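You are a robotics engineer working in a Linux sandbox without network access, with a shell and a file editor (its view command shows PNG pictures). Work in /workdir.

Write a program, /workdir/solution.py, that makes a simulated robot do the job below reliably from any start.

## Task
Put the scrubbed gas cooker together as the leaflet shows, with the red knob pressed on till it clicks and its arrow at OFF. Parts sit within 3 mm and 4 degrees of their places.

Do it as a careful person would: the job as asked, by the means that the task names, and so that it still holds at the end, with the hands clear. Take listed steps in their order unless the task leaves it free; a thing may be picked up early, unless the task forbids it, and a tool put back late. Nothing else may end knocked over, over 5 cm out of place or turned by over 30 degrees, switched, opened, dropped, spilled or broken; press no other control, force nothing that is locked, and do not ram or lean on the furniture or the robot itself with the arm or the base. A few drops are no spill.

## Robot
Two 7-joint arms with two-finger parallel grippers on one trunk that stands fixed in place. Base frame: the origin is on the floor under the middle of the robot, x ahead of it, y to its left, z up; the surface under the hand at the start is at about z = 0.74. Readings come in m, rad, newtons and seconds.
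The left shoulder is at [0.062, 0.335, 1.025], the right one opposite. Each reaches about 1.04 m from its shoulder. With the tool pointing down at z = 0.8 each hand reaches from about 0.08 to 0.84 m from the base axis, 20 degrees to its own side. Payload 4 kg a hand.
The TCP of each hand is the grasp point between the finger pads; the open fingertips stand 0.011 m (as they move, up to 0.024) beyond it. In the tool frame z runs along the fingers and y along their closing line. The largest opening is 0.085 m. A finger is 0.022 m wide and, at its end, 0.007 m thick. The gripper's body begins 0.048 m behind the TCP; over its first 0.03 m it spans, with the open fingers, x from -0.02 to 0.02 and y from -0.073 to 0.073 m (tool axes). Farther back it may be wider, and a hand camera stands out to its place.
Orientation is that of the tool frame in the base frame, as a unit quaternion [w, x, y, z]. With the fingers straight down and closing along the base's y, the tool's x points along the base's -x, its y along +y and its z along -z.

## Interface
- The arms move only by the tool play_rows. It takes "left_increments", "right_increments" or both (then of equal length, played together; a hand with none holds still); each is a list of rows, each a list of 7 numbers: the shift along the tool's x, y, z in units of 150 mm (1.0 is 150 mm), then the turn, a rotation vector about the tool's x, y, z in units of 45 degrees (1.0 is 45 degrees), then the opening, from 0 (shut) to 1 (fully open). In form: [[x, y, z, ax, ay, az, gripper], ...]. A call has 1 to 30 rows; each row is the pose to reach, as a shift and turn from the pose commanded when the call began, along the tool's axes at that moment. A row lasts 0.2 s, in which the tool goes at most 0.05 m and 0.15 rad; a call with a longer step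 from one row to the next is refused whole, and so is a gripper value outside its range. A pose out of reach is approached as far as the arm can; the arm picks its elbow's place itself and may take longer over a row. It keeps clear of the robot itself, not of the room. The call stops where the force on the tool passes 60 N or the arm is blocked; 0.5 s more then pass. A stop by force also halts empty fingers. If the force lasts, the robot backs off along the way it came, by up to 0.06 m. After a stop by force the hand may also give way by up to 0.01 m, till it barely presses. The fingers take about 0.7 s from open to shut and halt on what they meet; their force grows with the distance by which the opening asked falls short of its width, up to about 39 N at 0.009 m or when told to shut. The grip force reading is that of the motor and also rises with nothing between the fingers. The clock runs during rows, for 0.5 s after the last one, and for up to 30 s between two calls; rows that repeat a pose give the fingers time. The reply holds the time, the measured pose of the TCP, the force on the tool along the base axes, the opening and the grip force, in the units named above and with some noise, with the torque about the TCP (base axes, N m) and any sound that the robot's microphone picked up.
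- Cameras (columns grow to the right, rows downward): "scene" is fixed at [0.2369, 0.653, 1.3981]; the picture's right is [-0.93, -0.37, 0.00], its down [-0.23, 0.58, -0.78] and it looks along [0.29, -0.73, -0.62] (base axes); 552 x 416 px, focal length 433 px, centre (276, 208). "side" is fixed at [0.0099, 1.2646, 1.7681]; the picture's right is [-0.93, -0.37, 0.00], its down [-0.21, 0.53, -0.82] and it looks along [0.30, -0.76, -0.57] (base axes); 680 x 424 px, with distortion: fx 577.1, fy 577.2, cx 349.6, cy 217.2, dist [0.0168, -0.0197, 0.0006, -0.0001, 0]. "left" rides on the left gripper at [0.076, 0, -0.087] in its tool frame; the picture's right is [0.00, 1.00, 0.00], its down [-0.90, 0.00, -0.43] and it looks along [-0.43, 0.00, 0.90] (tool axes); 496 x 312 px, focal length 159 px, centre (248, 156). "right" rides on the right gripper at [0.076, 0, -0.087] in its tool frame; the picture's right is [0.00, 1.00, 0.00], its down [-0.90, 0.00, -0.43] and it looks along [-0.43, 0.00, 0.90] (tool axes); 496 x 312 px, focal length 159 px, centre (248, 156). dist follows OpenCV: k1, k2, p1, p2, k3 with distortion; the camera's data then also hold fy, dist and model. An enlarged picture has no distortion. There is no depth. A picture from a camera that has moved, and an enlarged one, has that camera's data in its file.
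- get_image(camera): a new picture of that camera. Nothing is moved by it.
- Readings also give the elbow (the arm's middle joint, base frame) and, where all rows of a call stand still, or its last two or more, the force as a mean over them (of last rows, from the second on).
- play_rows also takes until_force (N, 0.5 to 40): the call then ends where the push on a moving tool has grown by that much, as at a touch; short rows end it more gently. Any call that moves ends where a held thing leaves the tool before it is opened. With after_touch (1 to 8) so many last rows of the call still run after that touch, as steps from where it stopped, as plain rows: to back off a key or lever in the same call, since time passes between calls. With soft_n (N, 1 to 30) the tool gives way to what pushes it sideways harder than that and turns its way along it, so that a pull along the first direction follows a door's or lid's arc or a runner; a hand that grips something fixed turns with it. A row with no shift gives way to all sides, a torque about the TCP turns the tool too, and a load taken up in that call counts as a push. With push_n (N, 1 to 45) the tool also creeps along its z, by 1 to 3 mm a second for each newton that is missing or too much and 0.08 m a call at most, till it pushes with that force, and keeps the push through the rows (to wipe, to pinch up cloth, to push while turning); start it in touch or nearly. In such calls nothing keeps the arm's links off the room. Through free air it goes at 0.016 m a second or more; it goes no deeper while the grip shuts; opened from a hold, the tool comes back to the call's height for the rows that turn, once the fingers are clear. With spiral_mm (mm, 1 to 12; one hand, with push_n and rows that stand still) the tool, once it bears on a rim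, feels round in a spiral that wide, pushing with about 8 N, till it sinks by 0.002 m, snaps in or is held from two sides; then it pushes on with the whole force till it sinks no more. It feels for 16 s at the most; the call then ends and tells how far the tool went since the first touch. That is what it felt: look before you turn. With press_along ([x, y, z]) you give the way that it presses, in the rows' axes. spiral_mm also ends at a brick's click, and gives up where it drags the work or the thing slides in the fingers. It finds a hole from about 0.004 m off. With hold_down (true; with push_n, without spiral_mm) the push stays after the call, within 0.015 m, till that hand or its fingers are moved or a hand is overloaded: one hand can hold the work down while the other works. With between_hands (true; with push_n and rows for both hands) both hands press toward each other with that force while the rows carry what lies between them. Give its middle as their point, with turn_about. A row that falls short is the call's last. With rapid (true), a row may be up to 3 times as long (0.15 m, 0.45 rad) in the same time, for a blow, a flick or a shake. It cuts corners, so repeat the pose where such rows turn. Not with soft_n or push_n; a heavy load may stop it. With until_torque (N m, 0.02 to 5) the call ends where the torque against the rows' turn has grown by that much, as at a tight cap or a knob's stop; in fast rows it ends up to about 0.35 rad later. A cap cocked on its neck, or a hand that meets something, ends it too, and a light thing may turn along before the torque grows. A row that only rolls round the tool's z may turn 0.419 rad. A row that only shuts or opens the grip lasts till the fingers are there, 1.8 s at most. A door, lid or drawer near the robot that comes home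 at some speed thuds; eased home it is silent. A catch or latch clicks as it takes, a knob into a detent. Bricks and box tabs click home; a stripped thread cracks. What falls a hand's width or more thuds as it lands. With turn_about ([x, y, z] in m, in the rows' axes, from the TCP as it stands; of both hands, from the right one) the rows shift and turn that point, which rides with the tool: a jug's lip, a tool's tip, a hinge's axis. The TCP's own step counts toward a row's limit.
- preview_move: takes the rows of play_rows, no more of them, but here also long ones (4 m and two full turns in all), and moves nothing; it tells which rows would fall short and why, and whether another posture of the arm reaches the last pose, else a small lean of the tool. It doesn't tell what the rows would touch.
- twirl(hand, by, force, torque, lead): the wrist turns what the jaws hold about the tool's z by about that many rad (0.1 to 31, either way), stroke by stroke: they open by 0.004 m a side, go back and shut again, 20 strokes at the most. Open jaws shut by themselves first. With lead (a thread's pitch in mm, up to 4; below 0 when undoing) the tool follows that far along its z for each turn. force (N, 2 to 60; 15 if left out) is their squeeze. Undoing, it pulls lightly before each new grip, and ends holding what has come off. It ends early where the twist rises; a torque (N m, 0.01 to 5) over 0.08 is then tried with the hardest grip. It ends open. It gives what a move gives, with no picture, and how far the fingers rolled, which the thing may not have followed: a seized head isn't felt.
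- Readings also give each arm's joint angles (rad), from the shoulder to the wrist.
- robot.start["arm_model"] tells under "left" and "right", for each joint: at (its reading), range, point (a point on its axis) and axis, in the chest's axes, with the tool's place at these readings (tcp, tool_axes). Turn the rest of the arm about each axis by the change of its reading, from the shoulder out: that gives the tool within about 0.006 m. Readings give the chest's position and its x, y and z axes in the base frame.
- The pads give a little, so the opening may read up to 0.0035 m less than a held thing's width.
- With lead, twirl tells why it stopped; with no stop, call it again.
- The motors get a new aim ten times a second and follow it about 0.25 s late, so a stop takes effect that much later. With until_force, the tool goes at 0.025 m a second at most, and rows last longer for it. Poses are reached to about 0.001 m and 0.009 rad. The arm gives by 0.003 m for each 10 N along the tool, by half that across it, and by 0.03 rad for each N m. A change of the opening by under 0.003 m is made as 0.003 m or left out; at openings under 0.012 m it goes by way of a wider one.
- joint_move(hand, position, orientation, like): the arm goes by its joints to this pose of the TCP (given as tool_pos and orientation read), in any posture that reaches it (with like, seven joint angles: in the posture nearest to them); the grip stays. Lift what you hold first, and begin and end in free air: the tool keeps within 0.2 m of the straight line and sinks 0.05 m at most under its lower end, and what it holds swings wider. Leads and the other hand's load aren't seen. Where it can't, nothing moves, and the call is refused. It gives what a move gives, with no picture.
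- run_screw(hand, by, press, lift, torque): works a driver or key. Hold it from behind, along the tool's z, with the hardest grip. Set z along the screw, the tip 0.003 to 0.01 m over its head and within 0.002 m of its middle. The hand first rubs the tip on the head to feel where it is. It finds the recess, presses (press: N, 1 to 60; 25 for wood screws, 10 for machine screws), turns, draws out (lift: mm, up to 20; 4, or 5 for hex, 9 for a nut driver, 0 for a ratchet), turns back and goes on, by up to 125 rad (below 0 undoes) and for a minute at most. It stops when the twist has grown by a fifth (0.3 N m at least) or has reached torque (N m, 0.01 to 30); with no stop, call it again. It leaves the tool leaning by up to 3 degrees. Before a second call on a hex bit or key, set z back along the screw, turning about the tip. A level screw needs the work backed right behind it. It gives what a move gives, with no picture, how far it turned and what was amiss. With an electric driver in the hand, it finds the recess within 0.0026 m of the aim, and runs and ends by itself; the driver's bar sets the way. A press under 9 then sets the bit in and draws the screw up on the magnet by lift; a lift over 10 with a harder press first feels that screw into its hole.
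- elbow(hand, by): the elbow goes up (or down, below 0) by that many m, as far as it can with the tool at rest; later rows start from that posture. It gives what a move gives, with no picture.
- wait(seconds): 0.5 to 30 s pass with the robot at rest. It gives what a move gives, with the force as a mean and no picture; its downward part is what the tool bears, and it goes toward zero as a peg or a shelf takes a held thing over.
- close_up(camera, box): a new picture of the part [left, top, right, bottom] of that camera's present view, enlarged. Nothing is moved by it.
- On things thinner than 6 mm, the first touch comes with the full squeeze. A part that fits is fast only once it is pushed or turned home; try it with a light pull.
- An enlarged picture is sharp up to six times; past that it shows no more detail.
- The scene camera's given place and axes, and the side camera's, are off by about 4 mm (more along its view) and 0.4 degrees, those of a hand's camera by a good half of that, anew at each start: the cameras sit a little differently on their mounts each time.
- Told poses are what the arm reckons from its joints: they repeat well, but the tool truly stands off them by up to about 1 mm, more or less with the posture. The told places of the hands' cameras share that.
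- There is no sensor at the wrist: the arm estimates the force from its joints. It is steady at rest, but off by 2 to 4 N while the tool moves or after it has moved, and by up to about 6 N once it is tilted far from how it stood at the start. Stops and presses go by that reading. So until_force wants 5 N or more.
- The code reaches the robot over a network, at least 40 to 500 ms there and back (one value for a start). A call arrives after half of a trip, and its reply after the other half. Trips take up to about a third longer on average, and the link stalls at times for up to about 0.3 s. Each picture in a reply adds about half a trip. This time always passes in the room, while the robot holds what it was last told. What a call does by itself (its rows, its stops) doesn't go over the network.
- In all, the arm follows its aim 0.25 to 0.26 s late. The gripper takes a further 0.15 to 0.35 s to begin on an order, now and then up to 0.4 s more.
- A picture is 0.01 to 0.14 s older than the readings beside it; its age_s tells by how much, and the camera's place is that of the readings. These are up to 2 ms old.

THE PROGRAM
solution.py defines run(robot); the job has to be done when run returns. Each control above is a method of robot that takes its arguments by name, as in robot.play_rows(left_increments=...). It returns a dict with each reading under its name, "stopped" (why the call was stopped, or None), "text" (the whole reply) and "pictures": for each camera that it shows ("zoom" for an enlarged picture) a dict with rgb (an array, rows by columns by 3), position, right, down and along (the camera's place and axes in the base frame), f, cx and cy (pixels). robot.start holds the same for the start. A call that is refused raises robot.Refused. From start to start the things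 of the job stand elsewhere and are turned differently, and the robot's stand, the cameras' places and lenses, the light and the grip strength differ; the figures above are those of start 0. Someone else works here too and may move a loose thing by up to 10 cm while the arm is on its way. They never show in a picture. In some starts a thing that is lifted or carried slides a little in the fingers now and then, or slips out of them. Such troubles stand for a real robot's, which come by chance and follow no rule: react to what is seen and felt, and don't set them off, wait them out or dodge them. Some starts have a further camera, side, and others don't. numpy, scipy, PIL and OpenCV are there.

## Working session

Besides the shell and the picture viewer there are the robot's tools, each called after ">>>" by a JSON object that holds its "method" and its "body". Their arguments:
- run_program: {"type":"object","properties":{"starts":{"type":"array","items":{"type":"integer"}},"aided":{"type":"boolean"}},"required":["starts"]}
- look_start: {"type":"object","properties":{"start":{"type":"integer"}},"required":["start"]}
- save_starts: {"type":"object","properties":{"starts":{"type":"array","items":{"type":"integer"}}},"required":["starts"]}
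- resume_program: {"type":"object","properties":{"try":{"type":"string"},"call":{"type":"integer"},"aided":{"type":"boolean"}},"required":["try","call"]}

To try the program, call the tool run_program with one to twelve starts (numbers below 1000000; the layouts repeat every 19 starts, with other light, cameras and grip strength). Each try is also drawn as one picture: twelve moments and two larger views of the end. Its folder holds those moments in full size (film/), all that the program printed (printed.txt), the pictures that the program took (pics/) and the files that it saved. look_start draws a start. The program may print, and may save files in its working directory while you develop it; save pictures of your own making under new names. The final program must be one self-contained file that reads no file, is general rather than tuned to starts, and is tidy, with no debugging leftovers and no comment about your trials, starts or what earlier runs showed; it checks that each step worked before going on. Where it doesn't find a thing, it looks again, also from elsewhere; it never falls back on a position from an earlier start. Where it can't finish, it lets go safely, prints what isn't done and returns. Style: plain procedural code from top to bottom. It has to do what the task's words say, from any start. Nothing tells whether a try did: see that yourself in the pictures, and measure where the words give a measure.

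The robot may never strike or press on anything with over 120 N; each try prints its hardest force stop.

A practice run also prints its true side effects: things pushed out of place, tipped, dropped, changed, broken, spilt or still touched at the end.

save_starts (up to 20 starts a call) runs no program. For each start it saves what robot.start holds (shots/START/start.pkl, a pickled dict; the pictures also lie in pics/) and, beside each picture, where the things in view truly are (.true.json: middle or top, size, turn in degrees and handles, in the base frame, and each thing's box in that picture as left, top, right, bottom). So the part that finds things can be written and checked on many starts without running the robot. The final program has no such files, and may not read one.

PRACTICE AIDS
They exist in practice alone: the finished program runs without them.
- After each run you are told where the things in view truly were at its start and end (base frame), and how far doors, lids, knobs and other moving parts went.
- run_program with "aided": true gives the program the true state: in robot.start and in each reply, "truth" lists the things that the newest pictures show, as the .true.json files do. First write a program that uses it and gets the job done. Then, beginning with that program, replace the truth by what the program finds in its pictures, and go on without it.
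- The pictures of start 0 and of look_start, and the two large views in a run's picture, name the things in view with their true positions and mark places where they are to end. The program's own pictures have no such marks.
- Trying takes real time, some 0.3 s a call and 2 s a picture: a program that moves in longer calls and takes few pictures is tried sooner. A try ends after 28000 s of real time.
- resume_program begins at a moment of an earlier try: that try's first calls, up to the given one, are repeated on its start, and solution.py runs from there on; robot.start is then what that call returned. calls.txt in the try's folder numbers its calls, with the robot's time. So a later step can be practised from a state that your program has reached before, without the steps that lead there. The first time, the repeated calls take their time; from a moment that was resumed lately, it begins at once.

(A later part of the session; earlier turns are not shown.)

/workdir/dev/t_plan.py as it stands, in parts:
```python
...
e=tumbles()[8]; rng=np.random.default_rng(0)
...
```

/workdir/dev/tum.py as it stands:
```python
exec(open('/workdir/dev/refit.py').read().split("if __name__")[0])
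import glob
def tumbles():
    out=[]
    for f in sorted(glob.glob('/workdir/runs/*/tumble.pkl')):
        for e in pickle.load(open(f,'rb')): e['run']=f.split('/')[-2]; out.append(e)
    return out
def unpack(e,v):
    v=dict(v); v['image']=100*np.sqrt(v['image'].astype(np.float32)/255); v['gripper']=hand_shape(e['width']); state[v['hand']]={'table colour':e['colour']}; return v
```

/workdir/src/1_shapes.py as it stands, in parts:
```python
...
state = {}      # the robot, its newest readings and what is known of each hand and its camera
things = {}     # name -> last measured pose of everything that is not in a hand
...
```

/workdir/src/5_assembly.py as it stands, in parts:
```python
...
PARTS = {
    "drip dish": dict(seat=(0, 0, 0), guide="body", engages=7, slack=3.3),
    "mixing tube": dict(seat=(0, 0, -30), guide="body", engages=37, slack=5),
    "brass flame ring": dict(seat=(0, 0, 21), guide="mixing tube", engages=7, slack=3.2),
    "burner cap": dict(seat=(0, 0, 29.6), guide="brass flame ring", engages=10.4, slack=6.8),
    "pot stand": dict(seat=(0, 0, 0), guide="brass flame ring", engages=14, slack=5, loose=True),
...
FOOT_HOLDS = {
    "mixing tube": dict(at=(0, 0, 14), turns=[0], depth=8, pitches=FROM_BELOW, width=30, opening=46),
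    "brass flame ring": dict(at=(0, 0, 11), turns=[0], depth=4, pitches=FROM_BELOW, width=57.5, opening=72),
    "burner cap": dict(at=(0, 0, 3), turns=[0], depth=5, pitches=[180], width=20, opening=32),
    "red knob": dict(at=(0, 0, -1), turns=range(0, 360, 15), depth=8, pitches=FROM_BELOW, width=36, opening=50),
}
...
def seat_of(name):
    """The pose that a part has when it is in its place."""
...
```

```bash
cd /workdir && cat src/5_assembly.py
```

```text
# ---------------------------------------------------------------- the parts, in the leaflet's order
# seat: where the part's foot belongs on the body; guide: what it is lined up with; engages: how deep it goes in;
# slack: a part that stands less high than this is in; loose: its seat does not centre it well enough.

PARTS = {
    "drip dish": dict(seat=(0, 0, 0), guide="body", engages=7, slack=3.3),
    "mixing tube": dict(seat=(0, 0, -30), guide="body", engages=37, slack=5),
    "brass flame ring": dict(seat=(0, 0, 21), guide="mixing tube", engages=7, slack=3.2),
    "burner cap": dict(seat=(0, 0, 29.6), guide="brass flame ring", engages=10.4, slack=6.8),
    "pot stand": dict(seat=(0, 0, 0), guide="brass flame ring", engages=14, slack=5, loose=True),
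    "tea pan ring": dict(seat=(0, 0, 58), guide="pot stand", engages=10, slack=4, loose=True),
    "red knob": dict(seat=(*SPINDLE, 0), guide="body", engages=11.7, slack=5),
}

# How each part is held to put it in place, and how one that has fallen over is taken by its foot instead.
# at: the gripped spot, ahead, aside and up, in a frame that is turned about the part's axis by one of the turns;
# depth: how far the fingertips reach past that spot; floor: height that they must stay above;
# lean, pitches: of the fingers, sideways and ahead; width, opening: of the fingers, on the part and round it.

HOLDS = {
    "drip dish": dict(at=(0, 71.9, 10.5), turns=[0], depth=3.3, floor=0, lean=27, pitches=[0], width=4, opening=13),
    "mixing tube": dict(at=(0, 0, 49), turns=[0], depth=9, floor=39, pitches=[-30, 0, 10, 20, 30],
                        width=55.5, opening=72),
    "brass flame ring": dict(at=(0, 0, 11), turns=[0], depth=7.5, floor=2, pitches=[0, 10, 20, 30],
                             width=57.5, opening=72),
    "burner cap": dict(at=(0, 0, 13.5), turns=[0], depth=5.5, floor=6, pitches=[0, 5, 10, 15, 20],
                       width=39.5, opening=54),
    "pot stand": dict(at=(0, 60.2, 55.7), turns=[45], depth=13, floor=42, pitches=[0, 10, 20, 30],
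                      width=53.7, opening=63),
    "tea pan ring": dict(at=(-21.5, 0, 6.5), turns=[60], depth=4.8, floor=1.2, pitches=[0, 5, 10, 15, 20, 25],
                         width=4, opening=12.5),
    "red knob": dict(at=(0, 0, 20), turns=[90, -90], depth=6, floor=13.3, pitches=[-10, 0, 10, 15, 20, 25, 30],
                     width=10.1, opening=25),
}
FROM_BELOW = range(60, 301, 15)
FOOT_HOLDS = {
    "mixing tube": dict(at=(0, 0, 14), turns=[0], depth=8, pitches=FROM_BELOW, width=30, opening=46),
    "brass flame ring": dict(at=(0, 0, 11), turns=[0], depth=4, pitches=FROM_BELOW, width=57.5, opening=72),
    "burner cap": dict(at=(0, 0, 3), turns=[0], depth=5, pitches=[180], width=20, opening=32),
    "red knob": dict(at=(0, 0, -1), turns=range(0, 360, 15), depth=8, pitches=FROM_BELOW, width=36, opening=50),
}
PARKING = (-70, -120, 0)        # a free spot on the cooker's top, where a small part can be gripped anew
MEETING = (470, 0, 1020)        # where one hand passes a part to the other
DETOUR = 12                     # cost of either of these, against that of an awkward pose
APPROACH = 40           # length of the last, straight way to a grip
TOUCH = 8               # force, in N, that counts as a touch


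def seat_of(name):
    """The pose that a part has when it is in its place."""
    body, guide = things["body"], PARTS[name]["guide"]
    seat = frame(spin("z", yaw_of(body)), to_base(body, PARTS[name]["seat"]))
    if guide == "body":
        return seat
    return shifted(seat, things[guide][:3, 3] - to_base(body, PARTS[guide]["seat"]))


def is_seated(name):
    """Whether a part that has just been measured is in its place."""
    part, pose, shape = PARTS[name], things[name], SHAPES[name]
    if np.linalg.norm(pose[:3, 3] - seat_of(name)[:3, 3]) > 15:
        return False
    if part.get("loose"):
        locate(part["guide"])
    seat = seat_of(name)
    error = to_base(pose, shape["centre"]) - to_base(seat, shape["centre"])
    twist = abs(wrap(yaw_of(pose) - yaw_of(seat), shape["period"])) if shape["period"] else 0
    return (np.hypot(*error[:2]) < (1.8 if part.get("loose") else 5) and -6 < error[2] < part["slack"]
            and tilt_of(pose) < 3 and twist < 3)


def alike(name, pose):
    """The poses in which a part looks just as it does in this one."""
    return [pose @ frame(spin("z", angle)) for angle in range(0, 360, SHAPES[name]["period"] or 15)]


# ---------------------------------------------------------------- picking up

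def grips_of(hold):
    """The ways to apply a hold, as poses of the tool in the part's frame, each with its cost."""
    ahead, aside, height = hold["at"]
    for pitch in hold["pitches"]:
        depth, cost = hold["depth"], DETOUR
        if "floor" in hold:
            sine, cosine = np.sin(np.radians(abs(pitch))), np.cos(np.radians(pitch))
            depth, cost = min(depth, (height - hold["floor"] - 11 * sine) / cosine), (pitch / 26) ** 2
        for side in (1, -1) if aside else (1,):
            grip = frame(spin("x", -side * hold.get("lean", 0)) @ aim(0, pitch), (ahead, side * aside, height))
            for turn in hold["turns"]:
                yield frame(spin("z", turn)) @ backed_off(grip, finger_reach(hold["width"]) - depth), cost


def backed_off(tool, distance):
    return shifted(tool, -distance * tool[:3, 2])


def effort(hand, tool, headroom):
    return max(strain(hand, tool), strain(hand, shifted(tool, headroom * UP)))


def lean_of(tool):
    return 180 - tilt_of(tool)


def clutter(name, hold, tool):
    """How much the latest pictures show of edges, such as a tray's rim, where the fingertips would come down."""
    shape, pose = SHAPES[name], things[name]
    half, tip = hold["opening"] / 2, finger_reach(hold["width"])
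    points = to_base(tool, [(x, side * y, tip) for x in range(-12, 13, 2) for side in (1, -1)
                            for y in np.arange(half - 2, half + 13, 2)])
    if points[:, 2].min() > things["table"][2, 3] + 14:
        return 0
    points[:, 2] = things["table"][2, 3] + 11
    points = points[np.linalg.norm(points - pose[:3, 3], axis=1) > max(ring[1] for ring in shape["rings"]) + 2]
    shares = []
    for view in state["views"]:
        seen = in_sight(view, shape, pose, points, {}) & ~hidden_by(shape, pose, points, view["camera"][:3, 3], 3)
        shares += list(np.linalg.norm(sample(edge_field(view, 2), project(view, points[seen])), axis=1) > 0.4)
    return np.mean(shares) if shares else 0


def best_seat(hand, name, grip):
    """Among a part's equal poses in its place, the easiest for this hand and grip, with its cost."""
    return min(((effort(hand, seat @ grip, 40), seat) for seat in alike(name, seat_of(name))), key=first_of)


def placing_cost(hand, name, grip):
    """The cost of bringing a part home in this grip; a small part can go by way of the parking spot."""
    return min(best_seat(hand, name, grip)[0], DETOUR if name in FOOT_HOLDS else np.inf)


def has_room(name, hold, pose, grip, margin):
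    """Whether the open hand can come down to a grip past everything else, the ground and the part itself."""
    shape, opened, tool = SHAPES[name], hand_shape(hold["opening"]), pose @ grip
    near = all_but(name, "table")
    if clearance(shape, pose, {other: things[other] for other in on_cooker()}) < 3:
        near = all_but(name, "table", *on_cooker())
    return (footing(opened, tool)[2] > footing(shape, pose)[2] - 1.5 and clearance(opened, tool, all_but(name)) > -1
            and all(clearance(opened, backed_off(tool, back), near) > margin for back in (0, 20, APPROACH))
            and ("floor" in hold or gap_between(hand_shape(hold["width"] + 4), grip, shape, frame()) > 0.5))


def plan_grip(name):
    """The hand, the hold and the grip that serve best both to pick a part up and to put it in its place."""
    options = []
    for hold in [holds[name] for holds in (HOLDS, FOOT_HOLDS) if name in holds]:
        for grip, grip_cost in grips_of(hold):
            poses = [pose for pose in alike(name, things[name]) if lean_of(pose @ grip) < 46]
            onward = {hand: placing_cost(hand, name, grip) if poses and "floor" in hold else 0 for hand in HANDS}
            for pose in poses:
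                tool = pose @ grip
                failures = sum(np.abs(tool - other)[:3, :3].max() < 0.4 and np.linalg.norm((tool - other)[:3, 3]) < 30
                               for other in state["failed grips"])
                cost = grip_cost + (lean_of(tool) / 40) ** 2 + 20 * clutter(name, hold, tool) + 3 * failures
                options += [(cost + effort(hand, tool, 70) + onward[hand], hand, hold, pose, grip) for hand in HANDS]
    options = sorted((option for option in options if option[0] < np.inf), key=first_of)
    for limit, margin in ((DETOUR, 8), (DETOUR, 2), (np.inf, 8), (np.inf, 2), (np.inf, -1)):
        for cost, hand, hold, pose, grip in options:
            if cost < limit and has_room(name, hold, pose, grip, margin):
                things[name] = pose
                return hand, hold, grip
    raise RuntimeError(f"there is no way to grip the {name}")


def close_on(hand, name, hold, tool):
    """Bring the open fingers the last, straight way to a grip and shut them on the part."""
    settle(hand, backed_off(tool, 22), 0.6)
    state["failed grips"].append(tool)
    move(hand, tool, 3, until_force=TOUCH)
    if np.linalg.norm(tool_pose(hand)[:3, 3] - tool[:3, 3]) > 2.5:
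        move(hand, backed_off(tool, APPROACH), 6)
        raise RuntimeError(f"the fingers met something beside the {name}")
    set_opening(hand, 0)
    if abs(width_of(hand) - hold["width"]) > 2.5:
        set_opening(hand, hold["opening"])
        move(hand, backed_off(tool, APPROACH), 6)
        raise RuntimeError(f"the fingers did not close properly on the {name}")
    state["failed grips"].pop()


def note_load(hand, name, hold, pose):
    """Remember what a hand holds, how, and where it can be put back."""
    state[hand]["load"] = {"name": name, "hold": hold, "width": width_of(hand), "sure": True,
                           "pose": np.linalg.inv(tool_pose(hand)) @ pose, "home": pose}


def pick_up(name):
    """Grip a part that has just been measured, and give the hand that holds it."""
    hand, hold, grip = plan_grip(name)
    use(hand)
    travel(hand, backed_off(things[name] @ grip, APPROACH), hold["opening"])
    pose, quality = measure(look_at(hand, name, things[name], 10), SHAPES[name], things[name],
                            (3, 3, 0.3, 0.01, 0.01, 3), all_but(name))
    if quality < CONFIRMED:
        raise RuntimeError(f"the {name} is no longer where it was")
    things[name] = pose
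    close_on(hand, name, hold, pose @ grip)
    note_load(hand, name, hold, things.pop(name))
    move(hand, shifted(tool_pose(hand), 18 * UP), 6)
    measure_load(hand)
    return hand


def plan_handover(giver):
    """The giver's pose at the meeting point, and the turn of its part and the grip by which the other takes it."""
    load, taker, options = state[giver]["load"], other_hand(giver), []
    name = load["name"]
    rotations = [spin("x", -SIDE[giver] * lean) @ aim(SIDE[giver] * heading)
                 for lean in (30, 50, 70, 90) for heading in range(-60, 91, 30)]
    meetings = [frame(rotation, MEETING - rotation @ load["pose"][:3, 3]) for rotation in rotations]
    giving = hand_shape(load["hold"]["opening"]), hand_shape(load["hold"]["width"])
    for grip, grip_cost in grips_of(HOLDS[name]):
        cost = grip_cost + placing_cost(taker, name, grip)
        for turn in alike(name, frame()):
            taking = load["pose"] @ turn @ grip
            gap = min(gap_between(hand_shape(HOLDS[name]["opening"]), backed_off(taking, back), shape, frame())
                      for back in (0, 15) for shape in giving)
            for meeting in meetings if gap > 1.5 else ():
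                tool = meeting @ taking
                if lean_of(tool) < 100 and -SIDE[taker] * tool[1, 2] > 0.5 and SIDE[taker] * twist_of(tool) > -80:
                    total = cost + strain(giver, meeting) + strain(taker, tool) + max(8 - gap, 0)
                    options.append((total, meeting, turn, grip))
    if not options or min(options, key=first_of)[0] == np.inf:
        raise RuntimeError(f"there is no way to pass the {name} to the other hand")
    return min(options, key=first_of)[1:]


def hand_over(giver):
    """Turn a part that is held by its foot the right way up, by passing it to the other hand. Gives that hand."""
    load, taker = state[giver]["load"], other_hand(giver)
    name, (meeting, turn, grip) = load["name"], plan_handover(giver)
    travel(giver, meeting)
    measure_load(giver)
    pose = tool_pose(giver) @ load["pose"] @ turn
    travel(taker, backed_off(pose @ grip, 3 * APPROACH), HOLDS[name]["opening"])
    close_on(taker, name, HOLDS[name], pose @ grip)
    note_load(taker, name, HOLDS[name], pose)
    state[taker]["load"]["home"] = parking_pose(taker)
    let_go(giver, 3 * APPROACH)
    use(taker)
    measure_load(taker)
    return taker


def parking_pose(hand):
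    """The easiest pose in which to stand the held part on the parking spot, turned as nearly right as can be."""
    load, options = state[hand]["load"], []
    for turn in range(-180, 180, 15):
        pose = frame(spin("z", yaw_of(things["body"]) + turn), to_base(things["body"], PARKING))
        tool = pose @ np.linalg.inv(load["pose"])
        gap = clearance(hand_shape(load["hold"]["opening"]), tool, all_but("body"), 10)
        options.append((effort(hand, tool, 40) + (10 - gap) + (turn / 60) ** 2 * bool(SHAPES[load["name"]]["period"]),
                        pose))
    return min(options, key=first_of)[1]


# ---------------------------------------------------------------- putting in place

def measure_load(hand):
    """Measure how the part sits in the fingers, where it may have slid or turned."""
    load, tool = state[hand]["load"], tool_pose(hand)
    shape, pose = SHAPES[load["name"]], tool @ load["pose"]
    views = look_at(hand, load["name"], pose, 12)
    pose, quality = measure(views, shape, pose, (3, 1.5, 4, 1.5, 3, 1.5), {}, tool[:3, :3], tries=60)
    if load["name"] == "red knob":
        pose = arrow_ahead(views[0], pose)
    load["sure"] = quality > CONFIRMED
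    if not load["sure"]:
        raise RuntimeError(f"the {load['name']} does not sit in the fingers as it should")
    load["pose"] = np.linalg.inv(tool) @ pose


def tool_over_seat(hand, height):
    """The pose of the tool that holds its part this high above the seat, turned as the hand stands now."""
    load = state[hand]["load"]
    return shifted(load["seat"], height * UP) @ np.linalg.inv(load["pose"])


def guide_spot(name):
    """Centre and radius of the close picture of its guide by which a part is lined up."""
    guide = PARTS[name]["guide"]
    return min(((to_base(things[guide], centre), radius) for centre, radius in SHAPES[guide]["spots"]),
               key=lambda spot: np.linalg.norm(spot[0] - seat_of(name)[:3, 3]))


def staging_pose(hand):
    """A pose close to the seat from which the camera sees the guide past the held part."""
    load, options = state[hand]["load"], []
    name, guide = load["name"], PARTS[load["name"]]["guide"]
    centre, radius = guide_spot(name)
    for back in (0, 25, 50, 75):
        tool = tool_over_seat(hand, PARTS[name]["engages"] + 10)
        tool = shifted(tool, -back * spin("z", bearing(tool[:3, 0]))[:, 0])
        while hand_clearance(hand, tool) < 9:
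            tool = shifted(tool, 5 * UP)
        view, counts = planned_view(hand, tool), []
        for others in ({**all_but(guide), name: tool @ load["pose"]}, {}):
            points, _ = visible_edges(view, SHAPES[guide], things[guide], others)
            counts.append((np.linalg.norm(points - centre, axis=1) < radius).sum())
        options.append((back / 200 - counts[0] / (counts[1] + 1) + strain(hand, tool) / 20, tool))
    return min(options, key=first_of)[1]


def measure_guide(hand):
    """Measure the seat with the camera that also measures the held part, so that its errors cancel."""
    load = state[hand]["load"]
    name, guide = load["name"], PARTS[load["name"]]["guide"]
    centre, radius = guide_spot(name)
    others = {**all_but(guide), name: tool_pose(hand) @ load["pose"]}
    pose, quality = measure([look(hand, centre, radius + 8)], SHAPES[guide], things[guide],
                            (3, 3, 0.5, 0.01, 0.01, 0.01), others)
    if quality < CONFIRMED:
        raise RuntimeError(f"the {guide} is no longer where it was")
    note(guide, pose)
    load["seat"][:3, 3] = seat_of(name)[:3, 3]


def height_over_seat(hand):
    load = state[hand]["load"]
    return to_base(tool_pose(hand), load["pose"][:3, 3])[2] - load["seat"][2, 3]


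def press(hand, force, **options):
    """Push the held part straight down."""
    tool = tool_pose(hand)
    play(hand, [tool] * 10, push_n=force, press_along=(-UP @ tool[:3, :3]).tolist(), **options)


def lower_into_seat(hand):
    """Line the held part up over its seat and lower it by feel. Tells whether it went home."""
    name = state[hand]["load"]["name"]
    part = PARTS[name]
    travel(hand, tool_over_seat(hand, part["engages"] + 9))
    measure_load(hand)
    settle(hand, tool_over_seat(hand, part["engages"] + 5), 0.4)
    state["clicked"] = False
    move(hand, tool_over_seat(hand, -3), 2, until_force=TOUCH)
    if height_over_seat(hand) > max(part["slack"], part["engages"] / 2):
        press(hand, 10, spiral_mm=3)
    if name != "red knob":
        return height_over_seat(hand) < part["slack"]
    for force in (20, 30, 40):
        if not state["clicked"] and height_over_seat(hand) < part["engages"] - 3:
            press(hand, force)
    return state["clicked"]


def let_go(hand, distance=APPROACH):
    """Open the fingers and draw them straight back."""
    load, state[hand]["load"] = state[hand]["load"], None
    set_opening(hand, load["hold"]["opening"])
    move(hand, backed_off(tool_pose(hand), distance), 6)


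def put_in_place(hand):
    """Put the held part into its seat, or onto the parking spot if this grip cannot take it there."""
    load = state[hand]["load"]
    name = load["name"]
    cost, load["seat"] = best_seat(hand, name, np.linalg.inv(load["pose"]))
    if cost > DETOUR and name in FOOT_HOLDS:
        load["home"] = parking_pose(hand)
        return set_down(hand)
    for _ in range(3):
        travel(hand, staging_pose(hand))
        measure_load(hand)
        measure_guide(hand)
        if lower_into_seat(hand):
            things[name] = load["seat"]
            return let_go(hand)
        move(hand, tool_over_seat(hand, PARTS[name]["engages"] + 10), 5)
    raise RuntimeError(f"the {name} does not go into its seat")


def set_down(hand):
    """Put a held part down where it may be left, giving it more room if it has shifted in the fingers."""
    load = state[hand]["load"]
    home = load["home"] @ np.linalg.inv(load["pose"])
    if np.hypot(*(home - tool_pose(hand))[:2, 3]) > 25:
        room = 25 if load["sure"] else 25 + SHAPES[load["name"]]["radius"]
        move(hand, shifted(tool_pose(hand), room * UP), 8)
        travel(hand, shifted(home, room * UP), margin=room)
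    move(hand, shifted(tool_pose(hand), (home[2, 3] - 3 - tool_pose(hand)[2, 3]) * UP), 3, until_force=TOUCH)
    things[load["name"]] = tool_pose(hand) @ load["pose"]
    let_go(hand)


def clear_hands():
    """Set down whatever is still held, note where anything fell, and lift both hands off the work."""
    state["reading"] = state["robot"].wait(seconds=1.5)
    for hand in sorted(HANDS, key=lambda hand: bool(state[hand]["load"])):
        load = state[hand]["load"]
        if load and width_of(hand) > 1.5:
            use(hand)
            set_down(hand)
        elif load:
            name, state[hand]["load"] = load["name"], None
            below, seat = on_ground(to_base(tool_pose(hand), load["pose"][None, :3, 3]))[0], seat_of(name)
            things[name] = frame(spin("z", yaw_of(tool_pose(hand) @ load["pose"])), below)
            if np.hypot(*(below - seat[:3, 3])[:2]) < 8:
                things[name][2, 3] = seat[2, 3]
        if hand_clearance(hand, tool_pose(hand)) < 20:
            move(hand, backed_off(tool_pose(hand), APPROACH), 6)


def fit_part(name):
    """Get one part into its place, starting afresh after any mishap."""
    troubled = False
    for _ in range(8):
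        try:
            if troubled:
                clear_hands()
                locate("body")
            troubled = False
            locate(name)
            if is_seated(name):
                things[name][2, 3] = seat_of(name)[2, 3]
                return state["fitted"].append(name)
            hand = pick_up(name)
            put_in_place(hand if state[hand]["load"]["hold"] is HOLDS[name] else hand_over(hand))
        except (RuntimeError, state["robot"].Refused) as trouble:
            print(f"{name}: {trouble}")
            troubled = True
    raise RuntimeError(f"giving up on the {name}")


def assemble():
    for hand in HANDS:
        unfold(hand)
    survey()
    for name in PARTS:
        fit_part(name)


def withdraw():
    for hand in HANDS:
        travel(hand, resting_pose(hand))


def run(robot):
    state.update({"robot": robot, "reading": robot.start, "fitted": [], "failed grips": [], "clicked": False})
    things.clear()
    things["table"] = frame(position=(0, 0, TABLE_HEIGHT))
    for hand in HANDS:
        get_ready(hand)
    for stage in (assemble, clear_hands, withdraw):
        try:
            stage()
        except (RuntimeError, robot.Refused) as trouble:
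            print(trouble)
    missing = [name for name in PARTS if name not in state["fitted"]]
    print("Not in place: " + ", ".join(missing) if missing else "The cooker is assembled.")
```

```bash
cd /workdir && cat src/8_devlib.py src/9_log.py dev/x_drop.py dev/t_plan.py dev/build_drop.sh dev/ev.sh; cat dev/sub.py
```

```text
TN={'body':'small cooker body','drip dish':'drip dish','mixing tube':'mixing tube','brass flame ring':'brass flame ring','burner cap':'burner cap','pot stand':'black pot stand','tea pan ring':'tea pan ring','red knob':'red flame knob'}
HH={'drip dish':7,'mixing tube':28.3,'brass flame ring':9.5,'burner cap':8.3,'pot stand':34,'tea pan ring':5,'red knob':13}
def true_pose(truth,name):
    for t in truth:
        if t['name']==TN[name]:
            c=1000*np.array(t['centre']);R=spin('z',t['yaw'])
            if name=='body': return frame(R,c+R@np.array([0,17.5,30]))
            return frame(R,c-UP*HH[name])
def overlay(view,items,scale=2,others={}):
    im=((view['image']/100)**2*255).clip(0,255).astype(np.uint8)[...,::-1]
    im=cv2.resize(im,None,fx=scale,fy=scale,interpolation=cv2.INTER_CUBIC)
    for k,(shape,pose) in enumerate(items):
        shape=SHAPES[shape] if isinstance(shape,str) else shape
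        p,_=visible_edges(view,shape,pose,others)
        for u in (project(view,p)+.5)*scale-.5:
            cv2.circle(im,(int(round(u[0]*8)),int(round(u[1]*8))),6,[(0,255,0),(255,0,255),(0,255,255)][k%3],-1,cv2.LINE_AA,3)
    return im
def sheet(ims,cols,path):
    ims=list(ims)
    while len(ims)%cols: ims.append(ims[0]*0)
    cv2.imwrite(path,np.vstack([np.hstack(ims[k:k+cols]) for k in range(0,len(ims),cols)]))


# ======== development logging
import pickle, traceback, sys, time as _t
np.set_printoptions(precision=1,suppress=True,linewidth=220)
_log=open('log.txt','w'); _truth={}; _ims=[]; _fits=[]
def L(*a): print('%6.1f'%state['reading']['time'],*a,file=_log,flush=True)
class Spy:
    def __init__(s,r): s.r=r; s.start=r.start; s.Refused=r.Refused; s.n=0
    def __getattr__(s,k):
        f=getattr(s.r,k)
        def g(**kw):
            s.n+=1
            r=f(**kw)
            _moved=False
            for t in r.get('truth') or []:
                o=_truth.get(t['name'])
                held=[state[h]['load']['name'] for h in HANDS if state.get(h) and state[h]['load']]
                if o and t['name'] not in [TN[x] for x in held] and not (_moved and t['name'] in [TN[x] for x in state['fitted']]) and (np.abs(np.subtract(o['centre'],t['centre'])).max()>0.0025 or abs(o['tilt']-t['tilt'])>2):
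                    _moved|=t['name']==TN['body']; L('   #%d TRUTH MOVED'%s.n,t['name'],o['centre'],'->',t['centre'],'yaw',o['yaw'],t['yaw'],'tilt',t['tilt'])
                _truth[t['name']]=t
                for h in HANDS:
                    ld=state.get(h) and state[h]['load']
                    if ld and TN[ld['name']]==t['name'] and h+'_tool_pos' in r:
                        w,x,y,z=r[h+'_orientation']; c=Rotation.from_quat([x,y,z,w]).inv().apply(1000*(np.array(t['centre'])-r[h+'_tool_pos']))
                        if 'tc' in ld and np.abs(c-ld['tc']).max()>2.5: L('   #%d SLID'%s.n,ld['name'],c-ld['tc'],'tilt',t['tilt'],'z',t['foot_top_z'],r[h+'_width'])
                        ld['tc']=c
            if 'left the tool' in (r.get('stopped') or ''): L('   DROP',[(state[h]['load']['name'],r[h+'_tool_pos'],_truth[TN[state[h]['load']['name']]]) for h in HANDS if state[h]['load']])
            heard=[x for x in r['text'].splitlines() if 'heard' in x]
            if r.get('stopped') or heard: L('   #%d'%s.n,k,{a:b for a,b in kw.items() if 'incr' not in a and a!='press_along'},'STOP:',(r.get('stopped') or '')[:100],heard, [r[h+'_wrist_force'] for h in HANDS if h+'_increments' in kw])
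            return r
        return g
def _err(name,pose):
    T=true_pose(list(_truth.values()),name)
    if T is None: return ''
    if name=='body': d=pose[:3,3]-T[:3,3]
    else: d=to_base(pose,UP*HH[name])-(T[:3,3]+UP*HH[name])
    return 'err %s yaw %.1f ttilt %s'%(d,wrap(yaw_of(pose)-yaw_of(T),SHAPES[name]['period'] or 1e-9),_truth[TN[name]]['tilt'])
_fit=fit; _measure=measure
def fit(*a,**k):
    r=_fit(*a,**k); who=sys._getframe(1).f_code.co_name
    return _logfit(who,*r,*a[:5]) if who=='calibrate' else r
def measure(*a,**k):
    who=sys._getframe(1).f_code.co_name; r=_measure(*a,**k)
    return r if who=='refine' else _logfit(who,*r,*a[:5])
def _logfit(who,p,q,views,shape,pose,spread,others):
    name=([n for n in SHAPES if SHAPES[n] is shape]+['tips'])[0]
    c=shape['centre']
    L('  fit#%d'%len(_ims),who,views[-1]['hand'],name,'q=%.2f'%q,to_base(p,c),'moved',to_base(p,c)-to_base(pose,c),'%.1f'%Rotation.from_matrix(p[:3,:3]@pose[:3,:3].T).magnitude().__mul__(57.3),'tilt %.1f'%tilt_of(p),_err(name,p) if name in TN else '')
    im=overlay(views[-1],[(shape,p)],1,others); cv2.putText(im,'%d %s %s %.2f'%(len(_ims),who,name,q),(3,14),0,.5,(0,255,255),1)
    cv2.imwrite('f%03d.jpg'%len(_ims),im,[1,88]); _ims.append(1)
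    vs=[{k:(v if k!='image' else np.round((v/100)**2*255).astype(np.uint8)) for k,v in w.items() if k in('hand','tool','camera','f','centre','size','image')} for w in views]
    _fits.append(dict(who=who,name=name,views=vs,width=width_of(views[-1]['hand']),pose=pose,out=p,q=q,spread=spread,others=dict(others),colour=state[views[-1]['hand']].get('table colour'),truth=_truth.get(TN.get(name))))
    return p,q
def _trace(fn,after=None):
    f=globals()[fn]
    def g(*a,**k):
        try: r=f(*a,**k)
        except RuntimeError as e:
            L('!! #%d'%state['robot'].n,fn,e); raise
        L('#%d'%state['robot'].n,fn,[x for x in a if isinstance(x,str)],after(r,*a) if after else (r if isinstance(r,(bool,str,np.bool_)) else ''))
        return r
    globals()[fn]=g
def _g(r,name):
    t=things[name]@r[2]; return r[0],'direct' if 'floor' in r[1] else 'FOOT','twist %.0f lean %.0f pitch %.0f'%(twist_of(t),180-tilt_of(t),lean_of(r[2])),'clutter %.2f'%clutter(name,r[1],t)
_trace('plan_grip',_g); _trace('pick_up',lambda r,n:'width %.1f force %s'%(width_of(r),state['reading'][r+'_finger_force'])); _trace('put_in_place'); _trace('locate'); _trace('clear_hands')
_trace('lower_into_seat',lambda r,h:(r,'height %.1f'%height_over_seat(h),'off',to_base(tool_pose(h),state[h]['load']['pose'][:3,3])[:2]-state[h]['load']['seat'][:2,3]))
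_trace('settle',lambda r,h,g,w:tool_pose(h)[:3,3]-g[:3,3])
_trace('is_seated',lambda r,n:(r,to_base(things[n],SHAPES[n]['centre'])-to_base(seat_of(n),SHAPES[n]['centre']),'tilt %.1f'%tilt_of(things[n])))
_trace('staging_pose',lambda r,h:r[:3,3]-tool_over_seat(h,0)[:3,3])
_trace('candidates',lambda r,*a:[(p[:3,3].round(),round(tilt_of(p))) for p in r[:3]])
_trace('plan_handover',lambda r,h:[('twist %.0f lean %.0f'%(twist_of(t),lean_of(t))) for t in (r[0],r[0]@state[h]['load']['pose']@r[1]@r[2])]); _trace('hand_over'); _trace('set_down')
def _agreed(p,sides,name,options):
    if p is None: _logfit('NOT agreed',options[0],0,sides[0],SHAPES[name],options[0],(2.5,)*6,all_but(name)); return 'none'
    for vs in sides: _logfit('inspect',p,_fit(vs,SHAPES[name],p,(2,2,2,.01,.01,1),all_but(name),np.eye(3),REACHES[2:])[1],vs,SHAPES[name],p,(2.5,)*6,all_but(name))
_ap=agreed_pose
def agreed_pose(*a): r=_ap(*a); _agreed(r,*a); return r
_so=set_opening
def set_opening(hand,o):
    if o==0: e=tool_pose(hand)[:3,3]-state['failed grips'][-1][:3,3]; f=state['reading'][hand+'_wrist_force']
    _so(hand,o)
    if o==0: L('  close: off',e,f,'->',tool_pose(hand)[:3,3]-state['failed grips'][-1][:3,3],state['reading'][hand+'_wrist_force'])
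_run=run
def run(robot):
    t=_t.time()
    try: _run(Spy(robot))
    except Exception: L(traceback.format_exc()); print('CRASH',traceback.format_exc()[-300:])
    L('real %.0f s cpu %.0f'%(_t.time()-t,_t.process_time())); pickle.dump(_fits,open('fits.pkl','wb'))

# ======== development: let each small part fall once, tilted, to practise the recovery
_pick=pick_up; _dropped=set(); _rng=None
def pick_up(name):
    global _rng
    hand=_pick(name)
    _rng=_rng or np.random.default_rng(int(abs(things['body'][0,3]*1000)))
    if name in DROP and name not in _dropped:
        _dropped.add(name); t=tool_pose(hand); ld=state[hand]['load']
        if name in ('drip dish','pot stand','tea pan ring'):
            move(hand,shifted(t,UP*_rng.uniform(30,100)),15); move(hand,tool_pose(hand)@frame(spin('x',_rng.uniform(-15,15))))
        else:
            goal=np.array([things['body'][0,3]-_rng.uniform(130,190),things['body'][1,3]+SIDE[hand]*_rng.uniform(250,300),860.])
            R=spin('x',-SIDE[hand]*0)@aim(SIDE[hand]*-10,_rng.uniform(70,82))
            travel(hand,frame(aim(0,15),goal+40*UP)); move(hand,frame(R,goal+40*UP))
            R=R@spin('z',_rng.choice([-1,1])*_rng.uniform(125,150)); move(hand,frame(R,goal+40*UP)); move(hand,frame(R,goal-20*UP),15)
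        L('HOOK drop',name,'tilt',tilt_of(tool_pose(hand)@ld['pose']))
        ld['sure']=False; set_opening(hand,85); state['reading']=state['robot'].wait(seconds=1); set_opening(hand,0)
        keep=tool_pose(hand)@ld['pose']; move(hand,shifted(tool_pose(hand),70*UP)); move(hand,frame(aim(0,10),tool_pose(hand)[:3,3])); ld['pose']=np.linalg.inv(tool_pose(hand))@keep
        look(hand); L('HOOK landed',_truth[TN[name]])
        raise RuntimeError('hook drop')
    return hand
_so2=set_opening
def set_opening(hand,o): (_so2 if state['failed grips'] else _so)(hand,o)
exec(open('/workdir/dev/tum.py').read())
for f in ('4_finding','5_assembly'): exec(compile(open(f'/workdir/src/{f}.py').read(),f,'exec'))
state.update({'fitted':[],'failed grips':[],'views':[],'left':{},'right':{}})
e=tumbles()[8]; rng=np.random.default_rng(0)
for name in FOOT_HOLDS:
  for rest in SHAPES[name]['rests']:
    for k in range(2):
        things.clear(); things.update(table=e['things']['table'],body=e['things']['body'])
        P=resting_poses(SHAPES[name],rest,np.array([600,300*(1 if 'knob' in name else -1),744.]),15); things[name]=P[rng.integers(len(P))]
        t=time.time()
        try: h,hold,g=plan_grip(name)
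        except RuntimeError as x: print(name,rest,x); continue
        T=things[name]@g; msg='%s %s yaw %d: %s %s twist %.0f lean %.0f pitch %.0f %.1fs'%(name[-6:],rest,yaw_of(things[name]),h,'direct' if 'floor' in hold else 'FOOT',twist_of(T),lean_of(T),lean_of(g),time.time()-t)
        if 'floor' not in hold:
            state[h]['load']=dict(name=name,hold=hold,pose=np.linalg.inv(g)); t=time.time()
            try:
                m,turn,g2=plan_handover(h); tk=np.linalg.inv(g)@turn@g2
                msg+=' | '+str([('%.0f/%.0f'%(twist_of(x),lean_of(x))) for x in (m,m@tk)])+' pitch %.0f gap %.1f seat %.1f %.1fs'%(lean_of(g2),gap_between(hand_shape(HOLDS[name]['opening']),tk,hand_shape(hold['opening']),frame()),best_seat(other_hand(h),name,g2)[0],time.time()-t)
            except RuntimeError as x: msg+=' | '+str(x)
        else: msg+=' seat %.1f'%best_seat(h,name,g)[0]
        print(msg,flush=True)
        if rest[0]%180==0 and 'knob' not in name: break
#!/bin/bash
cd /workdir; (cat src/[1-5]_*.py src/8_devlib.py src/9_log.py; echo "DROP=$1"; cat dev/x_drop.py) > solution.py; python3 -c "import ast;ast.parse(open('solution.py').read())" && wc -l solution.py
#!/bin/bash
# events of a run
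for d in "$@"; do echo "== $d $(tail -1 $d/log.txt)"; grep -E "SLID|DROP|TRUTH|!!|Error|left the tool|limit|blocked|spiral" $d/log.txt | grep -v "burner cap.*0.852\]" | cut -c1-${W:-170} | head -${N:-14}; done
def sub(p,*pairs):
    p='/workdir/src/'+p; s=open(p).read()
    for a,b in zip(pairs[::2],pairs[1::2]):
        assert s.count(a)==1,(p,a,s.count(a)); s=s.replace(a,b)
    open(p,'w').write(s)
def redef(p,name,new):
    import re
    p='/workdir/src/'+p; s=open(p).read()
    m=re.search(r'^def '+name+r'\(.*?(?=^\n\n\S|\Z)',s,re.S|re.M); assert m,name
    open(p,'w').write(s[:m.start()]+new.strip('\n')+'\n'+s[m.end():] if new else s[:m.start()]+s[m.end()+2:])
```

```bash
cd /workdir && python3 - <<'E'
s=open('dev/t_plan.py').read()
s=s.replace("things.clear(); things.update(table=e['things']['table'],body=e['things']['body'])","things.clear(); things.update(table=e['things']['table'],body=e['things']['body']); state['fitted']=[]\n        for n in PARTS:\n            if n==name: break\n            things[n]=seat_of(n); state['fitted'].append(n)")
s=s.replace("for name in FOOT_HOLDS:","for name in list(FOOT_HOLDS)[1:]:")
open('dev/t_plan.py','w').write(s)
E
time python3 dev/t_plan.py
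```

```text
e ring (0, 0) yaw 0: right direct twist 0 lean 10 pitch 10 0.3s seat 0.0
e ring (180, 0) yaw 0: right FOOT twist 0 lean 0 pitch 180 0.1s | ['-30/90', '-21/95'] pitch 10 gap 16.6 seat 0.3 0.5s
er cap (0, 0) yaw 0: right direct twist 0 lean 10 pitch 10 0.1s seat 0.0
er cap (180, 0) yaw 0: right FOOT twist 0 lean 0 pitch 180 0.0s | ['30/90', '55/79'] pitch 15 gap 12.5 seat 0.0 0.8s
er cap (47, 0) yaw -45: right direct twist -47 lean 33 pitch 15 0.1s seat 0.0
er cap (47, 0) yaw -120: right direct twist -121 lean 37 pitch 10 0.1s seat 0.0
d knob (0, 0) yaw -180: left direct twist -90 lean 10 pitch 10 0.1s seat 0.2
d knob (0, 0) yaw 90: left direct twist 0 lean 0 pitch 0 0.1s seat inf
d knob (180, 0) yaw 105: left FOOT twist 0 lean 0 pitch 180 0.3s | ['90/90', '75/90'] pitch 0 gap 9.6 seat 0.0 0.2s
d knob (180, 0) yaw 0: left FOOT twist 0 lean 0 pitch 180 0.2s | ['-30/90', '-60/90'] pitch 0 gap 16.7 seat 0.0 0.2s
d knob (135, 0) yaw 15: left FOOT twist 15 lean 0 pitch 135 0.2s | ['-30/70', '-17/85'] pitch 0 gap 16.4 seat 0.0 0.2s
d knob (135, 0) yaw 0: left FOOT twist 0 lean 0 pitch 135 0.2s | ['-30/70', '-17/85'] pitch 0 gap 16.4 seat 0.0 0.2s
d knob (92, 0) yaw 60: left FOOT twist 60 lean 2 pitch 90 0.1s | ['-60/30', '18/64'] pitch 0 gap 11.9 seat 0.0 0.1s
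d knob (92, 0) yaw -75: left FOOT twist -75 lean 2 pitch 90 0.1s | ['-60/30', '18/64'] pitch 0 gap 11.9 seat 0.0 0.1s
d knob (92, 30) yaw -105: left FOOT twist 45 lean 2 pitch 90 0.1s | ['60/50', '19/48'] pitch 0 gap 7.0 seat 0.0 0.1s
d knob (92, 30) yaw -15: left FOOT twist -45 lean 2 pitch 90 0.1s | ['-60/30', '48/64'] pitch 0 gap 7.0 seat 0.0 0.1s
d knob (92, 60) yaw -120: left FOOT twist 0 lean 2 pitch 90 0.1s | ['60/50', '49/48'] pitch 0 gap 4.8 seat 0.0 0.1s
d knob (92, 60) yaw -90: left FOOT twist 30 lean 2 pitch 90 0.1s | ['60/50', '49/48'] pitch 0 gap 4.8 seat 0.0 0.1s
d knob (92, 90) yaw 75: left FOOT twist -15 lean 2 pitch 90 0.1s | ['-60/30', '-72/64'] pitch 0 gap 6.8 seat inf 0.1s
d knob (92, 90) yaw -15: left FOOT twist 75 lean 13 pitch 105 0.1s | ['90/50', '-90/40'] pitch 15 gap 7.6 seat inf 0.1s
d knob (92, 120) yaw -15: left FOOT twist 45 lean 2 pitch 90 0.1s | ['60/50', '-71/48'] pitch 0 gap 4.8 seat inf 0.1s
d knob (92, 120) yaw -45: left FOOT twist 15 lean 2 pitch 90 0.1s | ['60/50', '-71/48'] pitch 0 gap 4.8 seat inf 0.1s
d knob (92, 150) yaw -15: left FOOT twist 15 lean 2 pitch 90 0.1s | ['60/50', '-41/48'] pitch 0 gap 7.0 seat inf 0.1s
d knob (92, 150) yaw 120: left FOOT twist -30 lean 2 pitch 90 0.1s | ['-60/30', '-12/64'] pitch 0 gap 7.0 seat inf 0.1s
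real	0m7.066s
user	0m5.188s
sys	0m0.086s
```

```bash
cd /workdir && dev/build_drop.sh "['mixing tube','brass flame ring','burner cap','red knob']"
```

```text
1485 solution.py
```

>>> {"method": "run_program", "body": {"starts": [0,4,9,17], "aided": true}}

```text
start 0: the program ran to its end; ended at 439 s after 209 calls; force stops 0; side effects: none; picture: runs/017_start0/film.png
truly, at the start (base frame, m): small cooker body middle [0.58, -0.112, 0.782], turned -86.0 degrees; drip dish middle [0.67, -0.375, 0.751], turned -90.0 degrees; mixing tube middle [0.615, -0.51, 0.772], turned -90.0 degrees; brass flame ring middle [0.354, -0.47, 0.749], turned -149.0 degrees; burner cap middle [0.541, -0.355, 0.752], turned -90.0 degrees; black pot stand middle [0.629, 0.165, 0.778], turned -78.0 degrees; tea pan ring middle [0.505, 0.279, 0.749], turned -78.0 degrees; red flame knob middle [0.5, 0.147, 0.757], turned -8.0 degrees; right cooker tray middle [0.635, -0.425, 0.745], turned -90.0 degrees; left cooker tray middle [0.592, 0.207, 0.745], turned -78.0 degrees
truly, at the end (base frame, m): small cooker body middle [0.58, -0.112, 0.782], turned -86.0 degrees; drip dish middle [0.596, -0.11, 0.819], turned -38.0 degrees; mixing tube middle [0.596, -0.111, 0.81], turned -57.0 degrees; brass flame ring middle [0.354, -0.471, 0.749], turned -148.0 degrees; burner cap middle [0.541, -0.355, 0.752], turned -90.0 degrees; black pot stand middle [0.629, 0.165, 0.778], turned -78.0 degrees; tea pan ring middle [0.505, 0.279, 0.749], turned -78.0 degrees; red flame knob middle [0.5, 0.147, 0.757], turned -8.0 degrees; right cooker tray middle [0.635, -0.425, 0.745], turned -90.0 degrees; left cooker tray middle [0.592, 0.207, 0.745], turned -78.0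 degrees
mixing tube: the right arm fell short of its goal
brass flame ring: the right arm fell short of its goal
brass flame ring: the right arm fell short of its goal
brass flame ring: the right arm fell short of its goal
brass flame ring: the right arm fell short of its goal
brass flame ring: the right arm fell short of its goal
brass flame ring: the right arm fell short of its goal
brass flame ring: the right arm fell short of its goal
brass flame ring: the right arm fell short of its goal
giving up on the brass flame ring
Not in place: brass flame ring, burner cap, pot stand, tea pan ring, red knob

start 4: the program ran to its end; ended at 742 s after 413 calls; force stops 0; side effects: none; picture: runs/017_start4/film.png
truly, at the start (base frame, m): small cooker body middle [0.694, 0.081, 0.782], turned -88.0 degrees; drip dish middle [0.758, -0.17, 0.751], turned -89.0 degrees; mixing tube middle [0.705, -0.306, 0.772], turned -89.0 degrees; brass flame ring middle [0.479, -0.231, 0.749], turned -36.0 degrees; burner cap middle [0.629, -0.152, 0.752], turned -89.0 degrees; black pot stand middle [0.722, 0.353, 0.778], turned -97.0 degrees; tea pan ring middle [0.641, 0.5, 0.749], turned -97.0 degrees; red flame knob middle [0.594, 0.377, 0.757], turned -27.0 degrees; right cooker tray middle [0.724, -0.221, 0.745], turned -89.0 degrees
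truly, at the end (base frame, m): small cooker body middle [0.694, 0.081, 0.782], turned -88.0 degrees; drip dish middle [0.71, 0.082, 0.819], turned -57.0 degrees; mixing tube middle [0.711, 0.083, 0.81], turned -60.0 degrees; brass flame ring middle [0.711, 0.083, 0.842], turned 9.0 degrees; burner cap middle [0.711, 0.083, 0.852], turned -114.0 degrees; black pot stand middle [0.712, 0.084, 0.846], turned -88.0 degrees; tea pan ring middle [0.712, 0.084, 0.875], turned -88.0 degrees; red flame knob middle [0.585, 0.001, 0.825], turned -88.0 degrees; left cooker tray middle [0.7, 0.404, 0.745], turned -97.0 degrees
mixing tube: the right arm fell short of its goal
mixing tube: the right arm fell short of its goal
mixing tube: the right arm fell short of its goal
mixing tube: the right arm fell short of its goal
mixing tube: the right arm fell short of its goal
mixing tube: the right arm fell short of its goal
brass flame ring: the left arm fell short of its goal
burner cap: hook drop
red knob: the left arm fell short of its goal
The cooker is assembled.

start 9: the program ran to its end; ended at 859 s after 420 calls; force stops 0; side effects: none; picture: runs/017_start9/film.png
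truly, at the start (base frame, m): small cooker body middle [0.654, -0.036, 0.782], turned -89.0 degrees; drip dish middle [0.702, -0.27, 0.751], turned -90.0 degrees; mixing tube middle [0.647, -0.405, 0.772], turned -90.0 degrees; brass flame ring middle [0.575, -0.348, 0.753], turned -90.0 degrees; burner cap middle [0.573, -0.25, 0.752], turned -90.0 degrees; black pot stand middle [0.687, 0.274, 0.778], turned -88.0 degrees; tea pan ring middle [0.583, 0.406, 0.749], turned -88.0 degrees; red flame knob middle [0.557, 0.277, 0.757], turned -18.0 degrees; right cooker tray middle [0.667, -0.32, 0.745], turned -90.0 degrees; left cooker tray middle [0.657, 0.321, 0.745], turned -88.0 degrees
truly, at the end (base frame, m): small cooker body middle [0.654, -0.036, 0.782], turned -89.0 degrees; drip dish middle [0.672, -0.035, 0.819], turned -107.0 degrees; mixing tube middle [0.672, -0.036, 0.81], turned -157.0 degrees; brass flame ring middle [0.672, -0.037, 0.842], turned -33.0 degrees; burner cap middle [0.672, -0.036, 0.852], turned -26.0 degrees; black pot stand middle [0.672, -0.036, 0.846], turned -89.0 degrees; tea pan ring middle [0.672, -0.036, 0.875], turned -89.0 degrees; red flame knob middle [0.544, -0.115, 0.825], turned -90.0 degrees; left cooker tray middle [0.657, 0.321, 0.745], turned -88.0 degrees; right cooker tray middle [0.667, -0.32, 0.745], turned -90.0 degrees
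mixing tube: the right arm fell short of its goal
mixing tube: the mixing tube slipped in the fingers
mixing tube: the mixing tube slipped in the fingers
brass flame ring: the right arm fell short of its goal
burner cap: the right arm fell short of its goal
red knob: the left arm fell short of its goal
The cooker is assembled.

start 17: the program ran to its end; ended at 910 s after 720 calls; force stops 0; side effects: none; picture: runs/017_start17/film.png
truly, at the start (base frame, m): small cooker body middle [0.708, -0.086, 0.782], turned 87.0 degrees; drip dish middle [0.82, -0.325, 0.751], turned -90.0 degrees; mixing tube middle [0.765, -0.46, 0.772], turned -90.0 degrees; brass flame ring middle [0.6, -0.41, 0.749], turned -58.0 degrees; burner cap middle [0.691, -0.305, 0.752], turned -90.0 degrees; black pot stand middle [0.804, 0.205, 0.778], turned -88.0 degrees; tea pan ring middle [0.702, 0.338, 0.749], turned -88.0 degrees; red flame knob middle [0.674, 0.209, 0.757], turned -18.0 degrees
truly, at the end (base frame, m): small cooker body middle [0.708, -0.086, 0.782], turned 87.0 degrees; drip dish middle [0.693, -0.086, 0.819], turned -50.0 degrees; mixing tube middle [0.692, -0.085, 0.81], turned -48.0 degrees; brass flame ring middle [0.962, -0.338, 0.769], turned -173.0 degrees; burner cap middle [0.691, -0.305, 0.752], turned -90.0 degrees; black pot stand middle [0.804, 0.205, 0.778], turned -88.0 degrees; tea pan ring middle [0.702, 0.338, 0.749], turned -88.0 degrees; red flame knob middle [0.674, 0.209, 0.757], turned -18.0 degrees
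mixing tube: the right arm fell short of its goal
brass flame ring: the brass flame ring slipped in the fingers
brass flame ring: the brass flame ring was not found
brass flame ring: the brass flame ring was not found
brass flame ring: the brass flame ring was not found
brass flame ring: the brass flame ring was not found
brass flame ring: the brass flame ring was not found
brass flame ring: the brass flame ring was not found
brass flame ring: the brass flame ring was not found
giving up on the brass flame ring
Not in place: brass flame ring, burner cap, pot stand, tea pan ring, red knob
```

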